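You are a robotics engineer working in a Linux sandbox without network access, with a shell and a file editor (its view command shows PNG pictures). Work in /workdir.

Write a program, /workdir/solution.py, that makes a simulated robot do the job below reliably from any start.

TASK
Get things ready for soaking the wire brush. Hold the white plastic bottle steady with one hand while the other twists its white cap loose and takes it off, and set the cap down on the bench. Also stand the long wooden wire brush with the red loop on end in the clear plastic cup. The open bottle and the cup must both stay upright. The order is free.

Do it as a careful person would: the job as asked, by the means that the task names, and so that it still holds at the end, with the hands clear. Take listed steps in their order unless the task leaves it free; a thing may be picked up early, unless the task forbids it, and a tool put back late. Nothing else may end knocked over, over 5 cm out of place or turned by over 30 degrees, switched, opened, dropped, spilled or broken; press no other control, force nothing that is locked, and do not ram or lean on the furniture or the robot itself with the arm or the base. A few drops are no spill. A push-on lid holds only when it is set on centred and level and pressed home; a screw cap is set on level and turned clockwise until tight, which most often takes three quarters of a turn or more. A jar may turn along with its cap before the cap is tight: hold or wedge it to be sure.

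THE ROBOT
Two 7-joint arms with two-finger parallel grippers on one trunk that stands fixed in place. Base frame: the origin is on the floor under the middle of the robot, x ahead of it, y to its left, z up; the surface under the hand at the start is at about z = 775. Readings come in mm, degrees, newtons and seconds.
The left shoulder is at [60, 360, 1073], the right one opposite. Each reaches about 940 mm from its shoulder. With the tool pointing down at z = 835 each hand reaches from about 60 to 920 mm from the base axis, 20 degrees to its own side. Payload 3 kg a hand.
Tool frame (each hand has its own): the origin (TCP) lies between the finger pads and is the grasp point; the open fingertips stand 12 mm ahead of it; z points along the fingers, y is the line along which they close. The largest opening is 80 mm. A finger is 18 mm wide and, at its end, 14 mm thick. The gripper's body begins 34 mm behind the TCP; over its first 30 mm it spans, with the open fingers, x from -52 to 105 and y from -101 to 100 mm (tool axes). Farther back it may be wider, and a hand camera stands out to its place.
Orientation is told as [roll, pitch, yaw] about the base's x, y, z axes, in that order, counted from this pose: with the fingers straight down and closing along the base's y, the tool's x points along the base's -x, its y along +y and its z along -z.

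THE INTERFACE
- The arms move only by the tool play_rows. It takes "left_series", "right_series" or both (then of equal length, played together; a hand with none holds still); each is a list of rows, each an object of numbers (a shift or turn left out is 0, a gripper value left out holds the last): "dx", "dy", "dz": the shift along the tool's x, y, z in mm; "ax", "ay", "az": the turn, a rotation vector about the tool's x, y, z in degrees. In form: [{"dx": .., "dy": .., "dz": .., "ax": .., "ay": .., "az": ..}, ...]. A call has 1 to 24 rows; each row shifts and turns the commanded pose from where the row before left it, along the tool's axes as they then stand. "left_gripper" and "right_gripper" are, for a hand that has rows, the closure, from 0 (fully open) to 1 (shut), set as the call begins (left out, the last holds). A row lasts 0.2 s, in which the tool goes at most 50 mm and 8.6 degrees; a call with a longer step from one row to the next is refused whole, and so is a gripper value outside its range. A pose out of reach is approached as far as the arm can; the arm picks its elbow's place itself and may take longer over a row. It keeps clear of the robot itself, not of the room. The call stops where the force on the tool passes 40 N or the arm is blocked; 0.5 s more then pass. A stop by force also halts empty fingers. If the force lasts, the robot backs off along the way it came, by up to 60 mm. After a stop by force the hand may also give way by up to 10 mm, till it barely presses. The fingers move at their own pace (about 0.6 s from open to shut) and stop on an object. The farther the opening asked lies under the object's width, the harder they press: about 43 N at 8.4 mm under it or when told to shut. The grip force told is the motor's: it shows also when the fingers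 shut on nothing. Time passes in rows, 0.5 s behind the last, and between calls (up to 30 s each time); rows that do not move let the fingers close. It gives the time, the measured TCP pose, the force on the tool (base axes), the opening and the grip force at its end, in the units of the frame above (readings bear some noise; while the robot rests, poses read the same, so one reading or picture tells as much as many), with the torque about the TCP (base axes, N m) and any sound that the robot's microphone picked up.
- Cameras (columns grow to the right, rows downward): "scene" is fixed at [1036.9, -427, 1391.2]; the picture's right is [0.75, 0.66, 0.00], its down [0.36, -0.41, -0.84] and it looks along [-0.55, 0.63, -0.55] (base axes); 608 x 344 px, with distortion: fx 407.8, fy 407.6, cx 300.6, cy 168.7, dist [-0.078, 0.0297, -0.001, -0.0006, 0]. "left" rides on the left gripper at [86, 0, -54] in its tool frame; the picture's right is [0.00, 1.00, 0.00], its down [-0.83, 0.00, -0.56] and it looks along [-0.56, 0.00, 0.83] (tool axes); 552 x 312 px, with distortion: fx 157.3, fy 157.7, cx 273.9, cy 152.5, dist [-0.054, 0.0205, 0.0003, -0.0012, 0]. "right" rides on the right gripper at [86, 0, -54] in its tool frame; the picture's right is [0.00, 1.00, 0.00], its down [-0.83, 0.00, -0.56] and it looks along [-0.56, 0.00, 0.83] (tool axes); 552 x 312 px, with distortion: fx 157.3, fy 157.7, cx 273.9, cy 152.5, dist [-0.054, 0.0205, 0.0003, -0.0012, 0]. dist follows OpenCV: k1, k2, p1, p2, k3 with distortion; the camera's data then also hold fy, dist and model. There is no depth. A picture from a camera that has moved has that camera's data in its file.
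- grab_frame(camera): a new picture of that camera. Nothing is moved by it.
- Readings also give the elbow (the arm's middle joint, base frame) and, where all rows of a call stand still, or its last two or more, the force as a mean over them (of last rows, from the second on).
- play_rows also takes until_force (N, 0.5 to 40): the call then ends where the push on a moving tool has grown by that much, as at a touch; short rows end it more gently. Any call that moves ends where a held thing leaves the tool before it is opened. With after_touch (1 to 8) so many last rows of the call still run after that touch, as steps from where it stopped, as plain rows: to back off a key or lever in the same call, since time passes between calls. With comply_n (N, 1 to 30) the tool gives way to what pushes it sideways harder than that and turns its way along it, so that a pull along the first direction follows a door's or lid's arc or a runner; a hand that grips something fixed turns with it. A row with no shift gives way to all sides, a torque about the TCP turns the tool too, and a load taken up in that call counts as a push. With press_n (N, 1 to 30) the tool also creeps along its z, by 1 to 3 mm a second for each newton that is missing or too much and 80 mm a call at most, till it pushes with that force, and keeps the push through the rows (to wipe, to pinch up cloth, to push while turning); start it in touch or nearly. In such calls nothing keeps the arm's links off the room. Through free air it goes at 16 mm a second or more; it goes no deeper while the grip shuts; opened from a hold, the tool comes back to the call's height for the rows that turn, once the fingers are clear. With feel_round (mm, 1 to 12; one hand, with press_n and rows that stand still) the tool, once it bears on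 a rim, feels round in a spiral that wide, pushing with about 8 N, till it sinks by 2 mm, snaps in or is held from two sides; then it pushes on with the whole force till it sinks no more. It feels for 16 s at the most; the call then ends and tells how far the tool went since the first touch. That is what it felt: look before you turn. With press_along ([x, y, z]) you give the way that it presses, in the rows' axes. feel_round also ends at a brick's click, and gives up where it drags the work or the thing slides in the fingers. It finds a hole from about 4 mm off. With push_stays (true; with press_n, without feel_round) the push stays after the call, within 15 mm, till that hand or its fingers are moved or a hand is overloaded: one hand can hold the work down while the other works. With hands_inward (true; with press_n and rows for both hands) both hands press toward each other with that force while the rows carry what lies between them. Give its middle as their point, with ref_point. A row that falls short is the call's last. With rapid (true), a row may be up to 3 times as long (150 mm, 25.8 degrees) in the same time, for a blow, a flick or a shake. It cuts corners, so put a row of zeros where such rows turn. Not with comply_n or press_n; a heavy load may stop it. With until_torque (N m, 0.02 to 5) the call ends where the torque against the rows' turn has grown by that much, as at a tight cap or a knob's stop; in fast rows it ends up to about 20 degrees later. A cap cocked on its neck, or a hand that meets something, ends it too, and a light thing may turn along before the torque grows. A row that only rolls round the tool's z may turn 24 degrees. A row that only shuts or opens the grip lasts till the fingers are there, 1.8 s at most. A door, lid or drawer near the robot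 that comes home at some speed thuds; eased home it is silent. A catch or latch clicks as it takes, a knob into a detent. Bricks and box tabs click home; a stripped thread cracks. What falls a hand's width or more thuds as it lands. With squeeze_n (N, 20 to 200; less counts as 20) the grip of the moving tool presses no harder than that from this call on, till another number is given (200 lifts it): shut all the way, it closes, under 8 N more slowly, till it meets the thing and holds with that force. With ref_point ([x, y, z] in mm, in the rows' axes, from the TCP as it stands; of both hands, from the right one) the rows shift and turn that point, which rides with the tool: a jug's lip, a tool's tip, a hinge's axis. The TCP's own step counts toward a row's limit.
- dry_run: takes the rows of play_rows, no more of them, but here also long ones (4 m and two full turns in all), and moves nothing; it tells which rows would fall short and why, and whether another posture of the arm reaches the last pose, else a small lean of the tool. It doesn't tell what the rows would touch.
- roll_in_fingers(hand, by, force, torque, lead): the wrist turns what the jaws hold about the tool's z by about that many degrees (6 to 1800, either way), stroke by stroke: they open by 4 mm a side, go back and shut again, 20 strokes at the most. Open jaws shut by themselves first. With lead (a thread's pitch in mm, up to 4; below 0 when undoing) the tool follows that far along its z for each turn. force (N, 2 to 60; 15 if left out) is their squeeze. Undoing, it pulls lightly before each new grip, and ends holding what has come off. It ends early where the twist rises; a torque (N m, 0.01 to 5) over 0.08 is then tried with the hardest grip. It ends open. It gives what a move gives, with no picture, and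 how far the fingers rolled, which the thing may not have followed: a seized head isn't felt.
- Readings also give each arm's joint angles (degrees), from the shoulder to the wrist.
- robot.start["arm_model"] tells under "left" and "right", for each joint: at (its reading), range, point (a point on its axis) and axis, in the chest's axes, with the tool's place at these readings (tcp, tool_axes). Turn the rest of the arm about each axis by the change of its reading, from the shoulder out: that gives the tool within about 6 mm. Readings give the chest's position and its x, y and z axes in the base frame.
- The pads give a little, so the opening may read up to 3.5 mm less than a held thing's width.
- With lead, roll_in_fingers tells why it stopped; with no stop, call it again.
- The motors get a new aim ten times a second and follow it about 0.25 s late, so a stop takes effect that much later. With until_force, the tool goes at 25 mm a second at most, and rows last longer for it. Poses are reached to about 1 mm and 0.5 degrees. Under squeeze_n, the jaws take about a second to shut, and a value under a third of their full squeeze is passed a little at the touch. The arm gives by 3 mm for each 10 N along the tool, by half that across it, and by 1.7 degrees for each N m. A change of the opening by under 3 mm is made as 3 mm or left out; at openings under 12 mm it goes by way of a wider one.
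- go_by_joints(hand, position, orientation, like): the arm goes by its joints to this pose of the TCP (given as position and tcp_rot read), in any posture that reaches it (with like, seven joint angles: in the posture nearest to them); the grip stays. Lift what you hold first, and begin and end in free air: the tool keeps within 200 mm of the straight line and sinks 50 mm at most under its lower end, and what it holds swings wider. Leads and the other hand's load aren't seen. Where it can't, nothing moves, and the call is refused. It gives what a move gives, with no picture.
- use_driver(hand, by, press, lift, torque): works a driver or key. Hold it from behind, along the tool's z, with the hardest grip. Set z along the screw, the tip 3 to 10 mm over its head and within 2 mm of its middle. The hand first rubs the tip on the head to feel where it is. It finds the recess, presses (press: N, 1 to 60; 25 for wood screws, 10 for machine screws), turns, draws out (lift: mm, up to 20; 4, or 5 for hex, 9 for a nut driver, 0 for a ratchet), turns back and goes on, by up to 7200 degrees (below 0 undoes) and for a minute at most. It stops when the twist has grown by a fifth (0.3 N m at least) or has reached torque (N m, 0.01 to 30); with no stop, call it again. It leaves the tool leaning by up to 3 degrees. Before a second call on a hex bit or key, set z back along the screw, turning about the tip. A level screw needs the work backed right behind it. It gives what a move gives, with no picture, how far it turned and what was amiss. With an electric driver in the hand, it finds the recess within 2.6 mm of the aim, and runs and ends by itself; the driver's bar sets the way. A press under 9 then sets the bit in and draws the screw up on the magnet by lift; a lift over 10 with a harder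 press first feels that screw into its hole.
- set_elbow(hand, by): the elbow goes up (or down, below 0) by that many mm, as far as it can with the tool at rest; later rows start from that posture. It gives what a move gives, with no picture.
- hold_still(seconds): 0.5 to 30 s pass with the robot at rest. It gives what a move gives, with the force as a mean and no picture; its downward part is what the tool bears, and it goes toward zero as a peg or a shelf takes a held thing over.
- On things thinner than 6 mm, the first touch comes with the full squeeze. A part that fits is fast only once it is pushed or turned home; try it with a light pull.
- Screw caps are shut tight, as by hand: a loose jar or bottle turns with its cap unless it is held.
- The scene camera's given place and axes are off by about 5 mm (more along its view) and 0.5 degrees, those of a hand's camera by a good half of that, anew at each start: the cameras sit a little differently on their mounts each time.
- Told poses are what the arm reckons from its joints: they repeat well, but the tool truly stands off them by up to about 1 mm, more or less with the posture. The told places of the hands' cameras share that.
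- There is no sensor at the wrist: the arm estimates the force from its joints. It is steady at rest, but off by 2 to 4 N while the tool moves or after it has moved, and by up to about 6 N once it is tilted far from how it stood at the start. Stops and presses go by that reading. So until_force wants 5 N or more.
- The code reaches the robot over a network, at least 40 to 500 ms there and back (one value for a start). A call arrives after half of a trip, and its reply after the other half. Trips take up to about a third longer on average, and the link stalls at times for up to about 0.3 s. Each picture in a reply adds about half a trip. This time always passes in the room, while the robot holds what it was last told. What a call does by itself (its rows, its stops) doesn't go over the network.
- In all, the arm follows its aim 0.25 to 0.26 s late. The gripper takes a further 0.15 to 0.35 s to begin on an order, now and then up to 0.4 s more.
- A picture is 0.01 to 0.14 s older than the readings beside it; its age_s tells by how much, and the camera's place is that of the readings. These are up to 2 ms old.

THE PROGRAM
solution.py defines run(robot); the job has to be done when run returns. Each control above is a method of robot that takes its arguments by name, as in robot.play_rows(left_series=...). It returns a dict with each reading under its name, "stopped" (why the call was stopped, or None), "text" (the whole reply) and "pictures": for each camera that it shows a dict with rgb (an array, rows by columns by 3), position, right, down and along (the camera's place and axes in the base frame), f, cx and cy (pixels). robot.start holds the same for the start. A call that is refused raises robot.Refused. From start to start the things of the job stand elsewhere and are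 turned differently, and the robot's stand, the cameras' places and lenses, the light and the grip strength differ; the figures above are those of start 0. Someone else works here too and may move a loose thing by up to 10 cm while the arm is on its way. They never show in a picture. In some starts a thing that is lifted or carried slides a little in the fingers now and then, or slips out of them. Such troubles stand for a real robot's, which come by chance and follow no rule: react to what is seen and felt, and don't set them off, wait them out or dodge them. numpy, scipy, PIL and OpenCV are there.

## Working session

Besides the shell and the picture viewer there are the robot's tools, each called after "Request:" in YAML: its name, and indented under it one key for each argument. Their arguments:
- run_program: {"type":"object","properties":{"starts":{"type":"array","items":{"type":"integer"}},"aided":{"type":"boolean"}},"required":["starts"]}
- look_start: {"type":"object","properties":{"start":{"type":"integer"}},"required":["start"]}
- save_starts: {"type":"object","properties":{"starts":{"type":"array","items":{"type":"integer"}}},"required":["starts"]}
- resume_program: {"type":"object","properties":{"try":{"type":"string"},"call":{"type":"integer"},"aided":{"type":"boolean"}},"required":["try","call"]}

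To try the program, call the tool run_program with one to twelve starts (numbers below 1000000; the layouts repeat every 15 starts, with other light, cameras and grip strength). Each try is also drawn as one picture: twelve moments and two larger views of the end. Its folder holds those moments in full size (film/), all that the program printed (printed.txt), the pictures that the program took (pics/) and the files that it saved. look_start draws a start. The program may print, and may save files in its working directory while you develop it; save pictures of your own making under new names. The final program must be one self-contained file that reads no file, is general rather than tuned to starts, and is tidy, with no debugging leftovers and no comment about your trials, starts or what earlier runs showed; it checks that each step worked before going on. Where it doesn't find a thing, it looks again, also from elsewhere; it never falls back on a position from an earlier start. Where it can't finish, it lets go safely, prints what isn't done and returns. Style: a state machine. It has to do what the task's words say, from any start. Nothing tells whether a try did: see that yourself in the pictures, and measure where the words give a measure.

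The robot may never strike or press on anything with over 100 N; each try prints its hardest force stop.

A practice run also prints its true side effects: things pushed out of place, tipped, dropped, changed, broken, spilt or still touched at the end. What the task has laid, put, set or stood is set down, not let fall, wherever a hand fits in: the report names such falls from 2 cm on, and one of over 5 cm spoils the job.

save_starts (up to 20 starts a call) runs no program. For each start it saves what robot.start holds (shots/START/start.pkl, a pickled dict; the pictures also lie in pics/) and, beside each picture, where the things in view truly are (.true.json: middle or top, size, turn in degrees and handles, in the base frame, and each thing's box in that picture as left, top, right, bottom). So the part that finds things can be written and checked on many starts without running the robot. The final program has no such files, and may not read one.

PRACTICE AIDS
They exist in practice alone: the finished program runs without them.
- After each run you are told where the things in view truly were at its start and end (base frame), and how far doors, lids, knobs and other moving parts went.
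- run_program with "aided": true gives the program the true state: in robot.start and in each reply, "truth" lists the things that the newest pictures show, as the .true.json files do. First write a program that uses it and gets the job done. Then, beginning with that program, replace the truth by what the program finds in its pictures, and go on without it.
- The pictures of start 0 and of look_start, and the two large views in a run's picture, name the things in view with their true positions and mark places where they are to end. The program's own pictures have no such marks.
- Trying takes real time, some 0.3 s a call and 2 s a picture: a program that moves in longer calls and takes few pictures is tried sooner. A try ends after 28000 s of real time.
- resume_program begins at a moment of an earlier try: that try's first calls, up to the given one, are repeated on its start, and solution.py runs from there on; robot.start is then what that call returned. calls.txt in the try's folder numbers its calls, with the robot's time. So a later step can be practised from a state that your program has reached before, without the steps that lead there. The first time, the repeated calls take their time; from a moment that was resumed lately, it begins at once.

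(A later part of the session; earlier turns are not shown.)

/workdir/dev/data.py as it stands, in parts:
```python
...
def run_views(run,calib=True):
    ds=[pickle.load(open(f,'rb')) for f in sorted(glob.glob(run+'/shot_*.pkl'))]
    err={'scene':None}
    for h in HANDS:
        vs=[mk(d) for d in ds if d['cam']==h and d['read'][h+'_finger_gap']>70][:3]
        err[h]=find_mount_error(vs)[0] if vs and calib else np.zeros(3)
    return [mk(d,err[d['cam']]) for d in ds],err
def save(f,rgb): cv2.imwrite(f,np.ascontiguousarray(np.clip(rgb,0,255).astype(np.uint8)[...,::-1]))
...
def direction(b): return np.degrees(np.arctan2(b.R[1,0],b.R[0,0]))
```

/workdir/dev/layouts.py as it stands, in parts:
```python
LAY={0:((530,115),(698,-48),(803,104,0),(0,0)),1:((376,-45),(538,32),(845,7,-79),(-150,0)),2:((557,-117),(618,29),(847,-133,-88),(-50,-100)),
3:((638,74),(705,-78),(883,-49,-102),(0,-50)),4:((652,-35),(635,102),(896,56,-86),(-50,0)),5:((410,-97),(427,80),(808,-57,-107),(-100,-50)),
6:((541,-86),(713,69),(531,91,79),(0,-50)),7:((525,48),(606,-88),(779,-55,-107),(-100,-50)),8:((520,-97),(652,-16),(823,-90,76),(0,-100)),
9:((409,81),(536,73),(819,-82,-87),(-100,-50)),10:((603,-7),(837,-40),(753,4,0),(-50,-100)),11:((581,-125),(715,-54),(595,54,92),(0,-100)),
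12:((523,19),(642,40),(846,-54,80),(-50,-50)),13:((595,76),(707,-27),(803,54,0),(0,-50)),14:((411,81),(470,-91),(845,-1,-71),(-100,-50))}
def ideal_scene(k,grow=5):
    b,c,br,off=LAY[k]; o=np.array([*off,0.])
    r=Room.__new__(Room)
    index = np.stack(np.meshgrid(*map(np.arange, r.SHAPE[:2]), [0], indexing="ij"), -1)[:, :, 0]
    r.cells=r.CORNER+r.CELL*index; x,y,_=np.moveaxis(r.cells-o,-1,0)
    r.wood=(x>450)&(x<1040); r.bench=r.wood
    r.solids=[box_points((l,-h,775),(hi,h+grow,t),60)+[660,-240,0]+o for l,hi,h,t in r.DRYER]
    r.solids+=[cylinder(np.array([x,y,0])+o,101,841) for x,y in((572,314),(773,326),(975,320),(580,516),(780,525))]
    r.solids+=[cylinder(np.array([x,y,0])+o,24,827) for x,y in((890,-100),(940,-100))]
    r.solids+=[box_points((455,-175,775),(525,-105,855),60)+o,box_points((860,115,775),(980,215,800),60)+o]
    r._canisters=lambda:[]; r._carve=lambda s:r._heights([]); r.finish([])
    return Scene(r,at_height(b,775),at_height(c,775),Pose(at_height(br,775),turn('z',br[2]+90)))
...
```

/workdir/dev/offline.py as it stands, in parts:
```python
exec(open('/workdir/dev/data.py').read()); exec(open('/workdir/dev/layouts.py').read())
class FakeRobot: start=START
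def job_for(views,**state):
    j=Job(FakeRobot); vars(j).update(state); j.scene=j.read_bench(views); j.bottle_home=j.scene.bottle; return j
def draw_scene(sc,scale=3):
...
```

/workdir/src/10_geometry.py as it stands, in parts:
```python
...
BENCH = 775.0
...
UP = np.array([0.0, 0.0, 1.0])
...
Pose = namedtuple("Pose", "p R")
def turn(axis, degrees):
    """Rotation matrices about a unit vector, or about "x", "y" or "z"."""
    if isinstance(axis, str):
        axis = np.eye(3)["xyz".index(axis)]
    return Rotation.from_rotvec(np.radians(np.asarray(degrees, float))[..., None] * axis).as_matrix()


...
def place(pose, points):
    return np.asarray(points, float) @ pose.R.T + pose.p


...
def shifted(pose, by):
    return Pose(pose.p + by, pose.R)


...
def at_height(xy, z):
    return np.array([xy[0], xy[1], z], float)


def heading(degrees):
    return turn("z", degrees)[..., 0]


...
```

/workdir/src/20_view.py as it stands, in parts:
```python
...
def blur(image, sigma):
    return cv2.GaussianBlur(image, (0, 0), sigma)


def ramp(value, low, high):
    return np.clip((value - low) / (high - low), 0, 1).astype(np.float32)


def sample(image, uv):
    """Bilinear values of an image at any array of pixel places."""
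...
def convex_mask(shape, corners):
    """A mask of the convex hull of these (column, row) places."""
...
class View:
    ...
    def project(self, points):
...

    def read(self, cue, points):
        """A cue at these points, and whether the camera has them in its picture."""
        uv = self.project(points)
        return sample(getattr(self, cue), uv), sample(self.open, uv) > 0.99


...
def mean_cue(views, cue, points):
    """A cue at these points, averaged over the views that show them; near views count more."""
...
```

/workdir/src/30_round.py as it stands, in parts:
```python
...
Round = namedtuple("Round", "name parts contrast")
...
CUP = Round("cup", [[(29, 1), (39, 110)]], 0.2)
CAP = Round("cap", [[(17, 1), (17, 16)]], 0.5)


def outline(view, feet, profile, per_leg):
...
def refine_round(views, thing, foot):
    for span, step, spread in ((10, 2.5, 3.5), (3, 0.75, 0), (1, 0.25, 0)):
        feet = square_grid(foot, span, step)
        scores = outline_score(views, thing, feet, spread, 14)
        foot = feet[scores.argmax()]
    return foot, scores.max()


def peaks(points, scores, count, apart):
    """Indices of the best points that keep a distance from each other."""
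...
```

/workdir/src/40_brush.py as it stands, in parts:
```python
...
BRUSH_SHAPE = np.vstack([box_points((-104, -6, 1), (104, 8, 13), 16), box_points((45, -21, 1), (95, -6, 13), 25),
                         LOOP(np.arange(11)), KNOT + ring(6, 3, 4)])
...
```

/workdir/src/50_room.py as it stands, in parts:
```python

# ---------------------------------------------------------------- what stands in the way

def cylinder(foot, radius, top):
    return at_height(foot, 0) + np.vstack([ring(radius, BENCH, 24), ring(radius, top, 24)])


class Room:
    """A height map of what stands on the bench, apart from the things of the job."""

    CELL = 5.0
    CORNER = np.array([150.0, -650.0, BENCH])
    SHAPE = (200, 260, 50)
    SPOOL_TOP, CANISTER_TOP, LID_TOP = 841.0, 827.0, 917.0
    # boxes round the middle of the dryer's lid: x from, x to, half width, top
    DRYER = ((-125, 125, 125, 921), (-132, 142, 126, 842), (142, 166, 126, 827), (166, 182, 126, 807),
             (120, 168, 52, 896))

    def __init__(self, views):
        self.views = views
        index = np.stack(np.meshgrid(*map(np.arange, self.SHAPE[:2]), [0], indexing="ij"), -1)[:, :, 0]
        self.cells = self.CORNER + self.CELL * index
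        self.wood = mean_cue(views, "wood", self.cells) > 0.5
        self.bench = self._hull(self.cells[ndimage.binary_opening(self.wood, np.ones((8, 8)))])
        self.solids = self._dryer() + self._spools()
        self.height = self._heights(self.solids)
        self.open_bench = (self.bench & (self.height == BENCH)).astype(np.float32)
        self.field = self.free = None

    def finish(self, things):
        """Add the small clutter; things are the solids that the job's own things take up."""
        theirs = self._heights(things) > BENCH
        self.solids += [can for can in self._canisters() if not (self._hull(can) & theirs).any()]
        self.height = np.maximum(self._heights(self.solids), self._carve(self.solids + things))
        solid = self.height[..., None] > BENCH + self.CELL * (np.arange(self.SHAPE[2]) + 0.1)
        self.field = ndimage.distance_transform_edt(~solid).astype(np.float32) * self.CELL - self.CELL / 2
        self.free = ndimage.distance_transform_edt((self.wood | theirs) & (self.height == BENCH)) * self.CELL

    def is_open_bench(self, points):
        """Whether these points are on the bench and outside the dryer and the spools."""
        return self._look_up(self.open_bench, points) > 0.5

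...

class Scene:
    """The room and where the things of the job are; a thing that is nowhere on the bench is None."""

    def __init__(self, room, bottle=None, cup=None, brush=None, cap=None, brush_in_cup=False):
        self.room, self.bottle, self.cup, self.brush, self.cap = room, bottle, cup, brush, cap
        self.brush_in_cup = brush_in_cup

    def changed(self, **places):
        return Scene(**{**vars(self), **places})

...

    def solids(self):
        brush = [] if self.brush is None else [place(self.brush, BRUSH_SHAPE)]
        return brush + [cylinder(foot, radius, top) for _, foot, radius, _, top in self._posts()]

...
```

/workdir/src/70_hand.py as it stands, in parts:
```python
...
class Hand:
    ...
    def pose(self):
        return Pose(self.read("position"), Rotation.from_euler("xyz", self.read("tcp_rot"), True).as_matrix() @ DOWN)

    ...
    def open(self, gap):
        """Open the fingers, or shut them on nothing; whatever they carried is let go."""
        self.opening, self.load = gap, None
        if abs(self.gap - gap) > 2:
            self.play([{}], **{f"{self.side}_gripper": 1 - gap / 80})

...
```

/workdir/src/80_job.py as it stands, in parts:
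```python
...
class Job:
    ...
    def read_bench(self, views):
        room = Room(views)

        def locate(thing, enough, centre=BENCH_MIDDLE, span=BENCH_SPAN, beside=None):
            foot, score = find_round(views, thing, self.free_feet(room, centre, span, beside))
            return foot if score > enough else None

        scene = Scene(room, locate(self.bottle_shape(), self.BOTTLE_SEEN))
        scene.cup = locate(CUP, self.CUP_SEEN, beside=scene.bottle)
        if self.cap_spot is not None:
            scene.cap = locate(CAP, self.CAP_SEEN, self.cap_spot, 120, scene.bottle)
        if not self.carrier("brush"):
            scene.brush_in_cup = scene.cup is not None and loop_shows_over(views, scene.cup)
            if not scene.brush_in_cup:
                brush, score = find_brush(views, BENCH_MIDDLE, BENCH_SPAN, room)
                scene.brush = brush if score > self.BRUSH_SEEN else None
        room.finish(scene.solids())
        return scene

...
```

View /workdir/tmp/m.png

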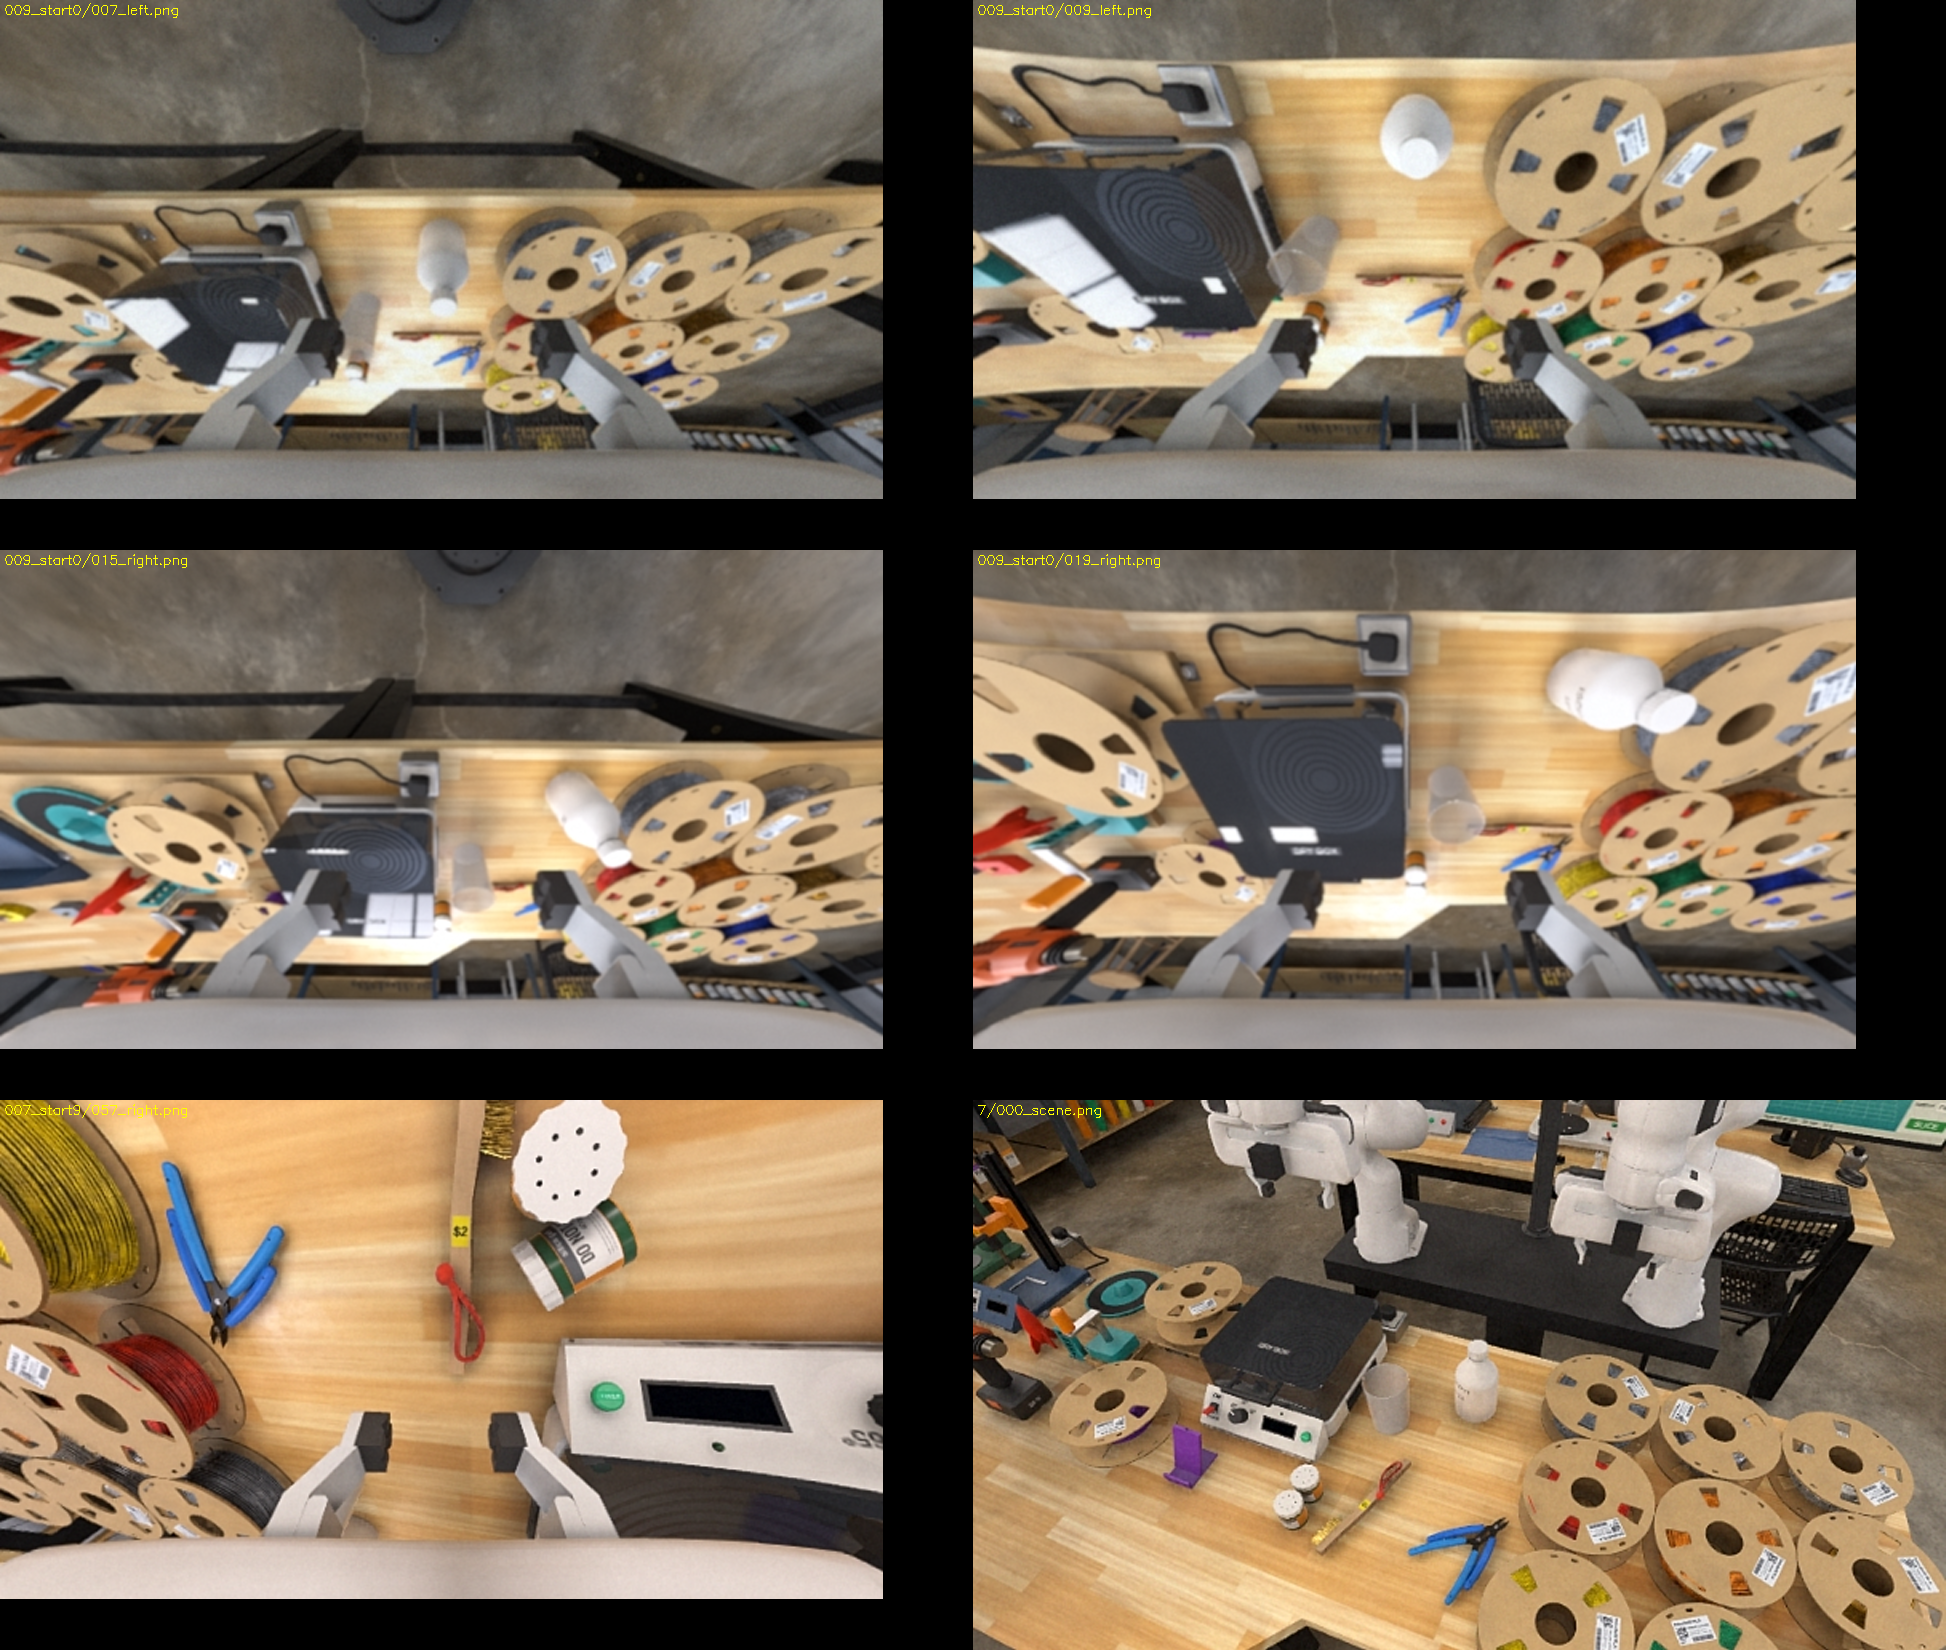

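View /workdir/start0/pics/000_scene.png

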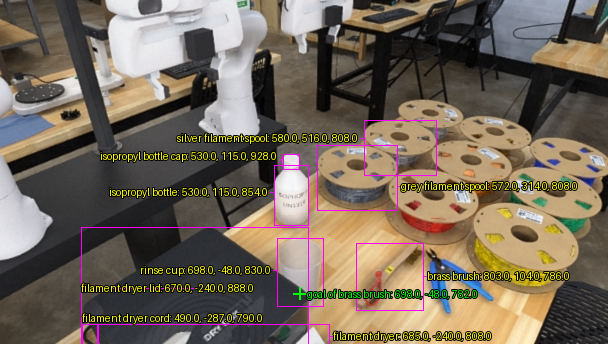

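```bash
cd /workdir && python - <<'EOF'
s=open('src/50_room.py').read()
head_end=s.index('class Scene:')
new='''
# ---------------------------------------------------------------- what stands in the way

class Block(namedtuple("Block", "pose half rounding top")):
    """An upright solid on the bench: a rectangle of these half sides with rounded corners."""

    def corners(self):
        way = heading(np.arange(7.5, 360, 15))
        rim = place(self.pose, np.sign(way) * (np.r_[self.half, 0] - self.rounding) + self.rounding * way)
        return np.vstack([rim * [1, 1, 0] + z * UP for z in (BENCH, self.top)])

    def gap(self, points):
        """How far these points are from it in the plan."""
        out = np.abs((points - self.pose.p) @ self.pose.R)[..., :2] - self.half + self.rounding
        return np.maximum(np.linalg.norm(np.maximum(out, 0), axis=-1) - self.rounding, 0)


def cylinder(foot, radius, top):
    return Block(Pose(at_height(foot, 0), np.eye(3)), np.array([radius, radius]), radius, top)


class Room:
    """A map of what stands on the bench, apart from the things of the job."""

    CELL = 5.0
    CORNER = np.array([150.0, -650.0, BENCH])
    SHAPE = (200, 260, 50)
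    SPOOL_TOP, CANISTER_TOP, LID_TOP = 841.0, 827.0, 917.0
    # blocks round the middle of the dryer's lid: x from, x to, half width, top
    DRYER = ((-122, 124, 122, 921), (-131, 142, 125, 842), (110, 166, 125, 827), (140, 181, 125, 807),
             (110, 168, 50, 896))

    def __init__(self, views):
        self.views = views
        index = np.stack(np.meshgrid(*map(np.arange, self.SHAPE[:2]), [0], indexing="ij"), -1)[:, :, 0]
        self.cells = self.CORNER + self.CELL * index
        self.wood = mean_cue(views, "wood", self.cells) > 0.5
        on_wood = np.argwhere(ndimage.binary_opening(self.wood, np.ones((8, 8))))
        self.bench = convex_mask(self.SHAPE[:2], on_wood[:, ::-1])
        self.blocks = self._dryer() + self._spools()
        self.height = self._heights(self.blocks)
        self.open_bench = (self.bench & (self.height == BENCH)).astype(np.float32)
        self.field = self.free = None

    def finish(self, things):
        """Add the small clutter; things are the blocks that the job's own things take up."""
        theirs = self._heights(things) > BENCH
        self.blocks += self._canisters(things)
        clutter = self._carve(self.blocks + things)
        self.height = np.maximum(self._heights(self.blocks), clutter)
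        levels = BENCH + self.CELL * np.arange(self.SHAPE[2], dtype=np.float32)
        solid = clutter[..., None] > levels + 0.5
        self.field = ndimage.distance_transform_edt(~solid).astype(np.float32) * self.CELL - self.CELL / 2
        for block in self.blocks:
            gap = block.gap(self.cells).astype(np.float32)[..., None]
            self.field = np.minimum(self.field, np.hypot(gap, np.maximum(levels - block.top, 0)))
        self.free = ndimage.distance_transform_edt((self.wood | theirs) & (self.height == BENCH)) * self.CELL

    def is_open_bench(self, points):
        """Whether these points are on the bench and outside the dryer and the spools."""
        return self._look_up(self.open_bench, points) > 0.5

    def top(self, points):
        return self._look_up(self.height, points)

    def bare_round(self, points):
        """How far the bench is bare round these points."""
        return self._look_up(self.free, points)

    def clearance(self, points):
        return self._look_up(self.field, points)

    def _look_up(self, table, points):
        index = np.moveaxis((points - self.CORNER) / self.CELL, -1, 0)[:table.ndim]
        return ndimage.map_coordinates(table, index, order=1, mode="nearest")

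    def _heights(self, blocks):
        height = np.full(self.SHAPE[:2], BENCH)
        for block in blocks:
            height = np.maximum(height, (block.gap(self.cells) == 0) * block.top)
        return height

    def _level(self, z):
        return self.cells + (z - BENCH) * UP

    def _in_all(self, cue, z, wanted=True):
        """Cells of a level where no view speaks against the cue, or against its absence."""
        values, seen = np.array([view.read(cue, self._level(z)) for view in self.views]).transpose(1, 0, 2, 3)
        return (((values > 0.5) == wanted) | (seen == 0)).all(0) & (seen.sum(0) > 0)

    def _dryer_at(self, x, y, yaw):
        R = turn("z", yaw)
        return [Block(Pose(R[:, 0] * (low + high) / 2 + [x, y, 0], R), np.array([(high - low) / 2, half]), 14, top)
                for low, high, half, top in self.DRYER]

    def _dryer(self):
        """The dryer is found by its big dark lid, and then fitted by its outline against the wood."""
        lid = (self._in_all("wood", self.LID_TOP, wanted=False) & self.bench).astype(np.float32)
        offsets = np.moveaxis(np.mgrid[-42:43, -42:43], 0, -1) * self.CELL
        fits = []
        for yaw in np.arange(-44, 45, 2):
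            reach = np.abs(offsets @ turn("z", yaw)[:2, :2]).max(-1)
            inside, outside = reach < 122, (reach > 122) & (reach < 145)
            scores = cv2.filter2D(lid, -1, inside / inside.sum() - 0.5 * outside / outside.sum())
            fits.append((scores.max(), yaw, scores.argmax()))
        score, yaw, cell = max(fits)
        if score < 0.5:
            return []
        edges = [(blur(view.wood, 5) - view.wood) * cv2.erode(view.open, np.ones((11, 11))) for view in self.views]

        def fit(where):
            blocks = self._dryer_at(*where)
            return sum(edge[view.covered_by(blocks)].sum() for view, edge in zip(self.views, edges))

        best = np.r_[self.cells.reshape(-1, 3)[cell, :2], yaw]
        for step in (4, 4, 4, 2, 2, 2, 1, 1):
            best = max([best, *(best + step * np.vstack([np.eye(3), -np.eye(3)]) * [1, 1, 0.4])], key=fit)
        return self._dryer_at(*best)

    def _discs(self, inner, outer, radius, apart):
        """Places of the discs of this radius where one cue lies inside another."""
        reach = np.hypot(*np.mgrid[-12:13, -12:13]) * self.CELL
        disc, rim = reach < radius - 4, (reach > radius + 6) & (reach < radius + 18)
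        inside, outside = (cv2.filter2D(cue, -1, k / k.sum()) for cue, k in ((inner, disc), (outer, rim)))
        scores = np.where(self.bench & (inside > 0.6) & (outside > 0.6), inside + outside, -np.inf)
        points = self.cells.reshape(-1, 3)
        return points[peaks(points, scores.ravel(), 16, apart)]

    def _spools(self):
        hub, card = (mean_cue(self.views, cue, self._level(self.SPOOL_TOP)) for cue in ("dark", "wood"))
        return [cylinder(foot, 101, self.SPOOL_TOP) for foot in self._discs(hub, card, 27, 175)]

    def _canisters(self, things):
        white = self._in_all("white", self.CANISTER_TOP).astype(np.float32)
        feet = [foot for foot in self._discs(white, 1 - white, 22, 42)
                if all(block.gap(foot) > 15 for block in self.blocks + things)]
        return [cylinder(refine_round(self.views, CANISTER_LID, foot)[0], 23, self.CANISTER_TOP) for foot in feet]

    def _carve(self, blocks):
        """Heights of whatever hides the wood from every camera and is none of these blocks."""
        unknown = [view.open * ~ndimage.binary_dilation(view.covered_by(blocks), iterations=3) for view in self.views]
        height = np.full(self.SHAPE[:2], BENCH)
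        standing = ndimage.binary_erosion(self.bench, iterations=3)
        for z in np.arange(BENCH + 4, 855, 8):
            witnesses = sum(sample(mask, view.project(self._level(z))) for view, mask in zip(self.views, unknown))
            standing &= self._in_all("wood", z, wanted=False) & (witnesses > 1.5)
            height[standing] = z + 4
        return ndimage.grey_dilation(ndimage.grey_opening(height, 2), 3)


'''
s=new+s[head_end:]
s=s.replace('''    def solids(self):
        brush = [] if self.brush is None else [place(self.brush, BRUSH_SHAPE)]
''','''    def blocks(self):
        brush = [] if self.brush is None else [Block(shifted(self.brush, -5 * self.brush.R[:, 1]),
                                                     np.array([105, 17]), 8, BENCH + 21)]
''')
open('src/50_room.py','w').write(s)
s=open('src/20_view.py').read()
s=s.replace('''    def read(self, cue, points):''','''    def covered_by(self, blocks):
        """A mask of the pixels that show any of these blocks."""
        mask = np.zeros(self.open.shape, bool)
        for block in blocks:
            mask |= convex_mask(mask.shape, self.project(block.corners()))
        return mask

    def read(self, cue, points):''')
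open('src/20_view.py','w').write(s)
s=open('src/30_round.py').read()
s=s.replace('''CAP = Round("cap", [[(17, 1), (17, 16)]], 0.5)
''','''CAP = Round("cap", [[(17, 1), (17, 16)]], 0.5)
CANISTER_LID = Round("canister", [[(22.5, 42), (22.5, 52)]], 0.5)
''')
open('src/30_round.py','w').write(s)
s=open('src/80_job.py').read()
s=s.replace('scene.solids()','scene.blocks()')
open('src/80_job.py','w').write(s)
s=open('dev/layouts.py').read()
a=s.index("    r.solids=[box"); b=s.index("    return Scene(")
s=s[:a]+'''    r.blocks=r._dryer_at(660+o[0],-240+o[1],0)
    r.blocks+=[cylinder(np.array([x,y,0])+o,101,841) for x,y in((572,314),(773,326),(975,320),(580,516),(780,525))]
    r.blocks+=[cylinder(np.array([x,y,0])+o,23,827) for x,y in((890,-100),(940,-100))]
    r.blocks+=[Block(Pose(o+[490,-140,0],np.eye(3)),np.array([35,35]),3,855),Block(Pose(o+[920,165,0],np.eye(3)),np.array([60,50]),3,800)]
    r._canisters=lambda t:[]; r._carve=lambda s:r._heights([])+np.pad([[5]],((0,199),(0,259))); r.finish([])
'''+s[b:]
open('dev/layouts.py','w').write(s)
EOF
cat > tmp/t3.py <<'EOF'
exec(open('/workdir/dev/offline.py').read())
ims=[]
for run in sys.argv[1:]:
    vs,err=run_views(run); vs=[v for v in vs if v.cam!='scene' and 1050<v.tool.p[2]<1130 and abs(abs(v.tool.p[1])-110)<40]
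    t=time.time(); j=job_for(vs); sc=j.scene; t1=time.time()-t
    k=int(run.split('start')[1])%15; o=np.array([*LAY[k][3],0])
    b=sc.room.blocks[0]
    print(run,'dryer',b.pose.p-o-[1,0,0],direction(b.pose).round(1),f'{t1:.1f}s')
    print('   spools',[(c.pose.p-o)[:2].round().tolist() for c in sc.room.blocks if c.top==841][:5])
    print('   cans',[((c.pose.p-o)[:2].round().tolist(),round(float(refine_round(vs,CANISTER_LID,at_height(c.pose.p,775))[1]),2)) for c in sc.room.blocks if c.top==827 and c.rounding==23])
    ims.append(draw_scene(sc))
    if run==sys.argv[1]:
        out=[]
        for v in vs:
            im=v.rgb.copy(); m=v.covered_by(sc.room.blocks[:5]).astype(np.uint8); im=cv2.resize(im,None,fx=1.7,fy=1.7); m=cv2.resize(m*255,None,fx=1.7,fy=1.7)>127
            im[m^ndimage.binary_erosion(m)]=(0,255,0); out.append(im)
        save('tmp/b.png',np.vstack([np.hstack(out[i:i+2]) for i in (0,2,4)]))
save('tmp/a.png',np.vstack([np.hstack(ims[:3]),np.hstack(ims[3:6])]))
EOF
OMP_NUM_THREADS=1 python tmp/t3.py runs/009_start0 runs/006_start{1,2,4,5,6}
```

```text
runs/009_start0 dryer [ 652. -239.    0.] -0.8 4.9s
   spools [[570.0, 315.0], [770.0, 325.0], [580.0, 515.0], [880.0, -500.0], [785.0, 525.0]]
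   cans [([940.0, -100.0], 0.35), ([889.0, -100.0], 0.56), ([952.0, 528.0], 0.55), ([1006.0, -86.0], 0.14), ([999.0, -57.0], 0.17), ([1004.0, -154.0], 0.13)]
runs/006_start1 dryer [ 652. -239.    0.] -2.8 6.1s
   spools [[570.0, 315.0], [770.0, 325.0], [610.0, -580.0], [580.0, 515.0], [975.0, 320.0]]
   cans [([890.0, -100.0], 0.67), ([941.0, -100.0], 0.6), ([478.0, -124.0], 0.2)]
runs/006_start2 dryer [ 658.  -241.9    0. ] 4.0 5.8s
   spools [[570.0, 310.0], [770.0, 325.0], [580.0, 510.0], [780.0, 525.0], [975.0, 320.0]]
   cans [([890.0, -101.0], 0.64), ([940.0, -101.0], 0.48), ([660.0, -560.0], 0.16)]
runs/006_start4 dryer [ 662. -238.    0.] 2.8 5.7s
   spools [[570.0, 310.0], [775.0, 325.0], [580.0, 515.0], [780.0, 525.0], [885.0, -505.0]]
   cans [([890.0, -102.0], 0.63), ([942.0, -102.0], 0.59), ([476.0, -126.0], 0.2)]
runs/006_start5 dryer [ 651. -241.    0.] -1.6 5.5s
   spools [[570.0, 315.0], [770.0, 325.0], [580.0, 515.0], [780.0, 525.0], [975.0, 320.0]]
   cans [([942.0, -100.0], 0.52), ([889.0, -100.0], 0.68)]
runs/006_start6 dryer [ 670. -241.    0.] 0.0 5.3s
   spools [[570.0, 315.0], [775.0, 325.0], [580.0, 515.0], [785.0, 530.0], [980.0, 320.0]]
   cans [([888.0, -101.0], 0.66), ([938.0, -101.0], 0.49), ([508.0, 652.0], 0.31), ([475.0, -124.0], 0.2)]
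```

View /workdir/tmp/b.png

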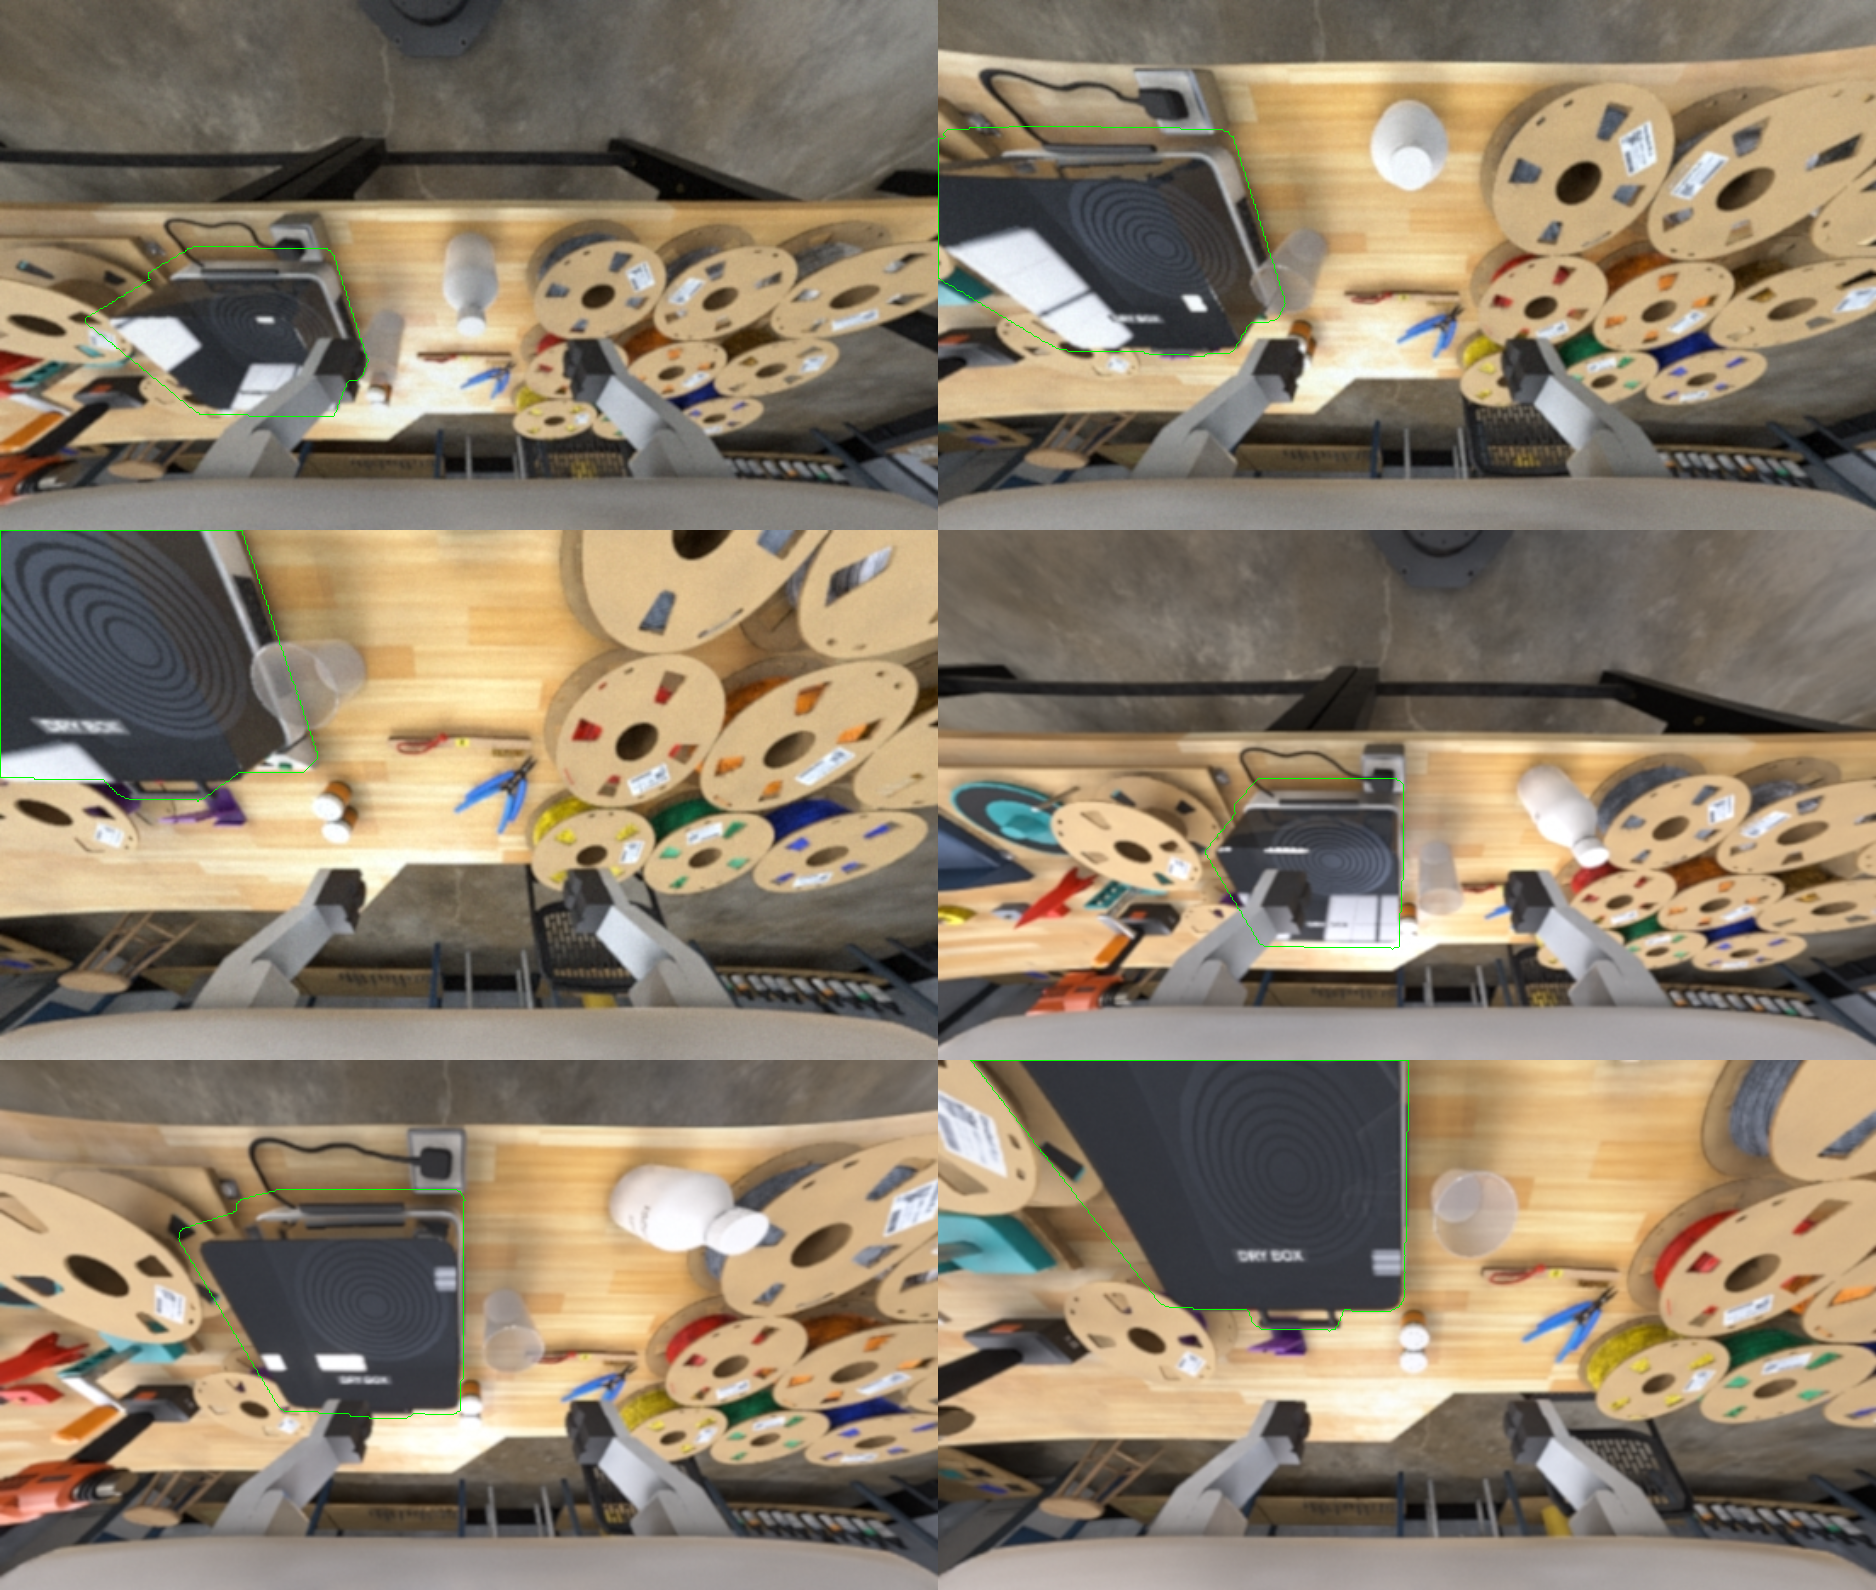

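```bash
cd /workdir && cat > tmp/t4.py <<'EOF'
exec(open('/workdir/dev/offline.py').read())
data=[]
for run in sys.argv[1:]:
    vs,err=run_views(run); vs=[v for v in vs if v.cam!='scene' and 1050<v.tool.p[2]<1130 and abs(abs(v.tool.p[1])-110)<40]
    k=int(run.split('start')[1])%15; o=np.array([*LAY[k][3],0])
    for v in vs:
        w=ramp(v.warmth,0.2,0.8); data.append((v,o,(blur(w,4)-w)*cv2.erode(v.open,np.ones((11,11)))))
r=Room.__new__(Room)
def blocks(P,o):
    r.DRYER=((P[0],P[1],P[2],P[3]),(P[4],142,P[5],P[6]),(110,P[7],P[5],807))
    return r._dryer_at(660+o[0],-240+o[1],0)
def fit(P): return sum(e[v.covered_by(blocks(P,o))].sum() for v,o,e in data)
P=np.array([-108,120,116,921,-112,125,835,178.])
for step in (4,4,2,2,1):
    for i in range(len(P)):
        P=max([P+k*step*np.eye(len(P))[i] for k in (0,-1,1,-2,2)],key=fit)
    print(P,fit(P),flush=True)
out=[]
for v,o,e in data[:6]:
    im=v.rgb.copy(); m=v.covered_by(blocks(P,o)).astype(np.uint8); im=cv2.resize(im,None,fx=1.7,fy=1.7); m=cv2.resize(m*255,None,fx=1.7,fy=1.7)>127
    im[m^ndimage.binary_erosion(m)]=(0,255,0); out.append(im[:,:560])
save('tmp/b.png',np.vstack([np.hstack(out[i:i+3]) for i in (0,3)]))
EOF
OMP_NUM_THREADS=1 python tmp/t4.py runs/009_start0 runs/006_start{1,2,4,5,6}
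```

```text
[-116.  116.  108.  917. -116.  121.  835.  174.] 12435.265
[-116.  116.  108.  917. -116.  121.  835.  174.] 12435.265
[-116.  118.  106.  917. -118.  119.  835.  174.] 12702.821
[-116.  118.  106.  917. -118.  119.  835.  174.] 12702.821
[-115.  119.  106.  917. -118.  119.  835.  174.] 12727.127
```

View /workdir/tmp/b.png

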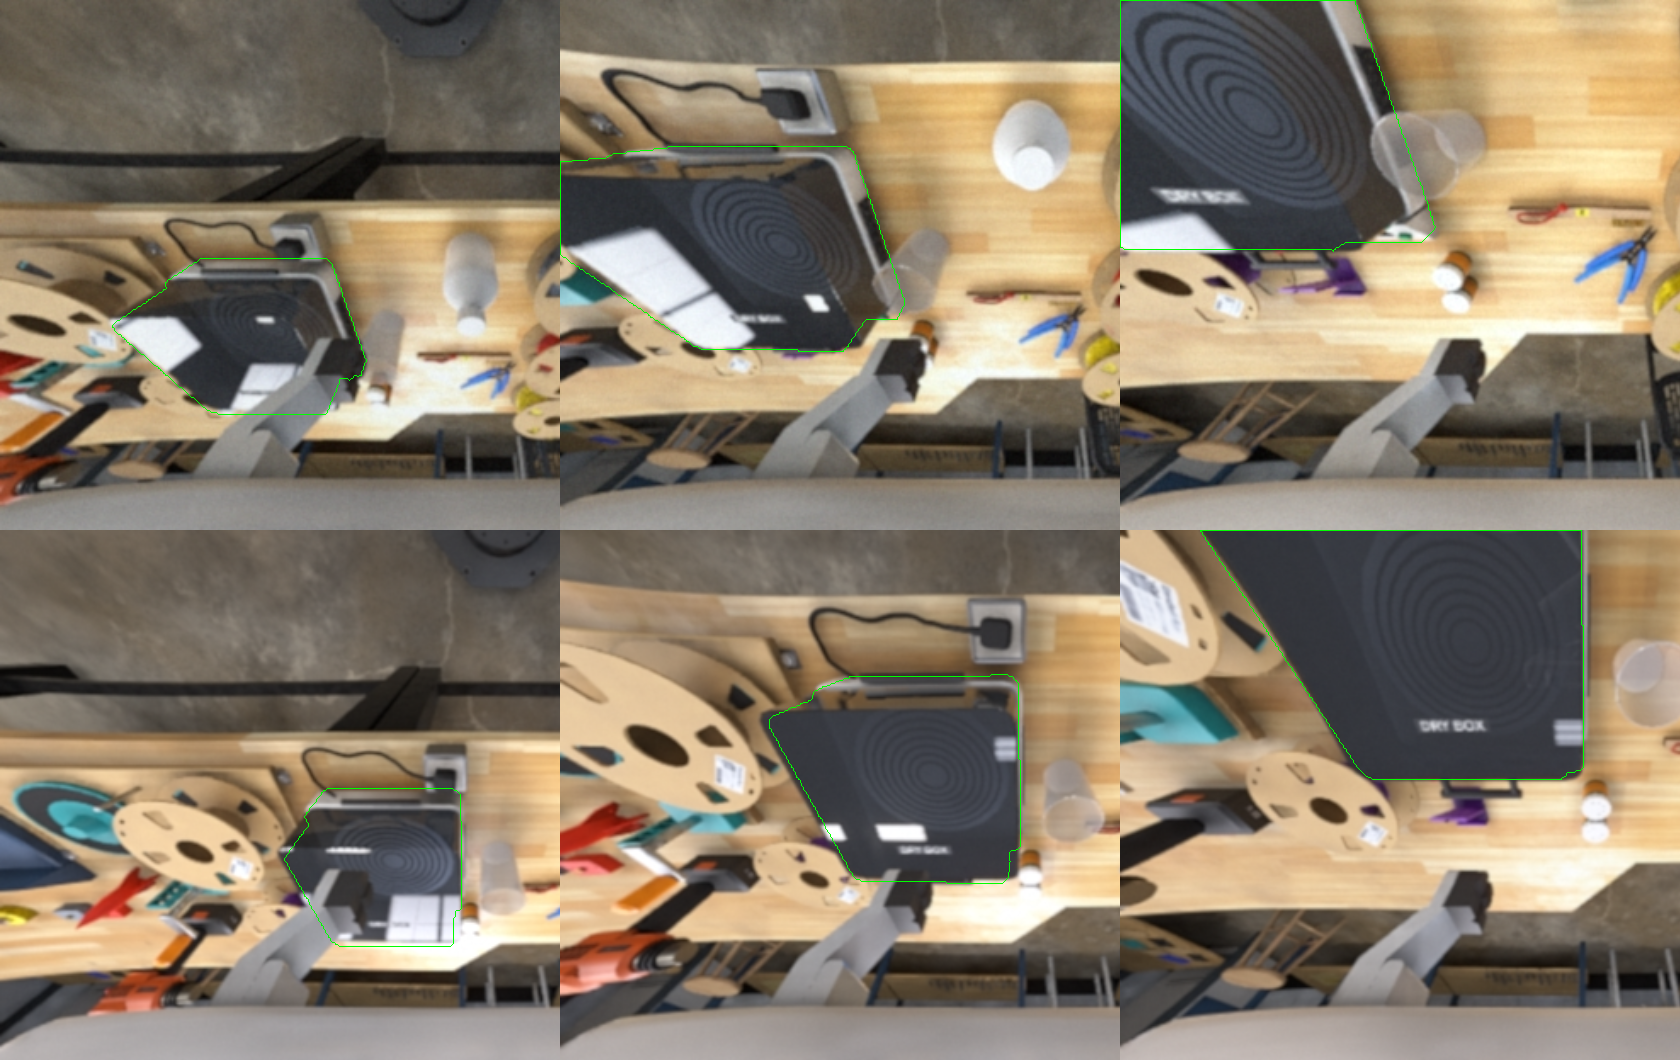

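```bash
cd /workdir && python - <<'EOF'
s=open('src/50_room.py').read()
s=s.replace('''    DRYER = ((-122, 124, 122, 921), (-131, 142, 125, 842), (110, 166, 125, 827), (140, 181, 125, 807),
             (110, 168, 50, 896))
''','''    DRYER = ((-115, 119, 108, 917), (-119, 138, 119, 835), (110, 160, 119, 821), (140, 174, 119, 802),
             (110, 160, 44, 890))
''')
s=s.replace('''    def _dryer_at(self, x, y, yaw):
        R = turn("z", yaw)
        return [Block(Pose(R[:, 0] * (low + high) / 2 + [x, y, 0], R), np.array([(high - low) / 2, half]), 14, top)
                for low, high, half, top in self.DRYER]
''','''    def _dryer_at(self, x, y, yaw, margin=0):
        R = turn("z", yaw)
        return [Block(Pose(R[:, 0] * (low + high) / 2 + [x, y, 0], R), np.array([(high - low) / 2, half]) + margin,
                      14, top + margin) for low, high, half, top in self.DRYER]
''')
s=s.replace('''            inside, outside = reach < 122, (reach > 122) & (reach < 145)''','''            inside, outside = reach < 116, (reach > 116) & (reach < 140)''')
s=s.replace('''        edges = [(blur(view.wood, 5) - view.wood) * cv2.erode(view.open, np.ones((11, 11))) for view in self.views]
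''','''        warm = [ramp(view.warmth, 0.2, 0.8) for view in self.views]
        edges = [(blur(cue, 4) - cue) * cv2.erode(view.open, np.ones((11, 11))) for view, cue in zip(self.views, warm)]
''')
s=s.replace('''        for step in (4, 4, 4, 2, 2, 2, 1, 1):
            best = max([best, *(best + step * np.vstack([np.eye(3), -np.eye(3)]) * [1, 1, 0.4])], key=fit)
        return self._dryer_at(*best)
''','''        for step, way in itertools.product((4, 2, 1), np.diag([1, 1, 0.4])):
            best = max((best + k * step * way for k in range(-3, 4)), key=fit)
        return self._dryer_at(*best, margin=6)
''')
s=s.replace('''        feet = [foot for foot in self._discs(white, 1 - white, 22, 42)
                if all(block.gap(foot) > 15 for block in self.blocks + things)]
        return [cylinder(refine_round(self.views, CANISTER_LID, foot)[0], 23, self.CANISTER_TOP) for foot in feet]
''','''        fits = [refine_round(self.views, CANISTER_LID, foot) for foot in self._discs(white, 1 - white, 22, 42)
                if all(block.gap(foot) > 12 for block in self.blocks + things)]
        return [cylinder(foot, 23, self.CANISTER_TOP) for foot, score in fits if score > 0.22]
''')
open('src/50_room.py','w').write(s)
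s=open('dev/layouts.py').read()
s=s.replace('-240+o[1],0)','-240+o[1],0,6)')
open('dev/layouts.py','w').write(s)
EOF
sed -i 's/b.pose.p-o-\[1,0,0\]/b.pose.p-o-[2,0,0]/' tmp/t3.py
OMP_NUM_THREADS=1 python tmp/t3.py runs/009_start0 runs/006_start{1,2,4,5,6}
```

```text
runs/009_start0 dryer [ 660. -236.    0.] 0.0 5.0s
   spools [[670.0, -236.0], [570.0, 315.0], [770.0, 325.0], [580.0, 515.0], [880.0, -500.0]]
   cans [([940.0, -100.0], 0.35), ([889.0, -100.0], 0.56), ([952.0, 528.0], 0.55)]
runs/006_start1 dryer [ 664. -239.    0.] -0.4 6.2s
   spools [[673.0, -239.0], [570.0, 315.0], [770.0, 325.0], [610.0, -580.0], [580.0, 515.0]]
   cans [([890.0, -100.0], 0.67), ([941.0, -100.0], 0.6)]
runs/006_start2 dryer [ 659. -240.    0.] 0.0 6.3s
   spools [[668.0, -240.0], [570.0, 310.0], [770.0, 325.0], [580.0, 510.0], [780.0, 525.0]]
   cans [([890.0, -101.0], 0.64), ([940.0, -101.0], 0.48)]
runs/006_start4 dryer [ 660. -240.    0.] 0.4 6.3s
   spools [[669.0, -240.0], [570.0, 310.0], [775.0, 325.0], [580.0, 515.0], [780.0, 525.0]]
   cans [([890.0, -102.0], 0.63), ([942.0, -102.0], 0.59)]
runs/006_start5 dryer [ 662. -239.    0.] 0.4 6.2s
   spools [[671.0, -239.0], [570.0, 315.0], [770.0, 325.0], [580.0, 515.0], [780.0, 525.0]]
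   cans [([942.0, -100.0], 0.52), ([889.0, -100.0], 0.68)]
runs/006_start6 dryer [ 661. -239.    0.] 0.0 6.0s
   spools [[670.0, -239.0], [570.0, 315.0], [775.0, 325.0], [580.0, 515.0], [785.0, 530.0]]
   cans [([888.0, -101.0], 0.66), ([938.0, -101.0], 0.49), ([508.0, 652.0], 0.31)]
```

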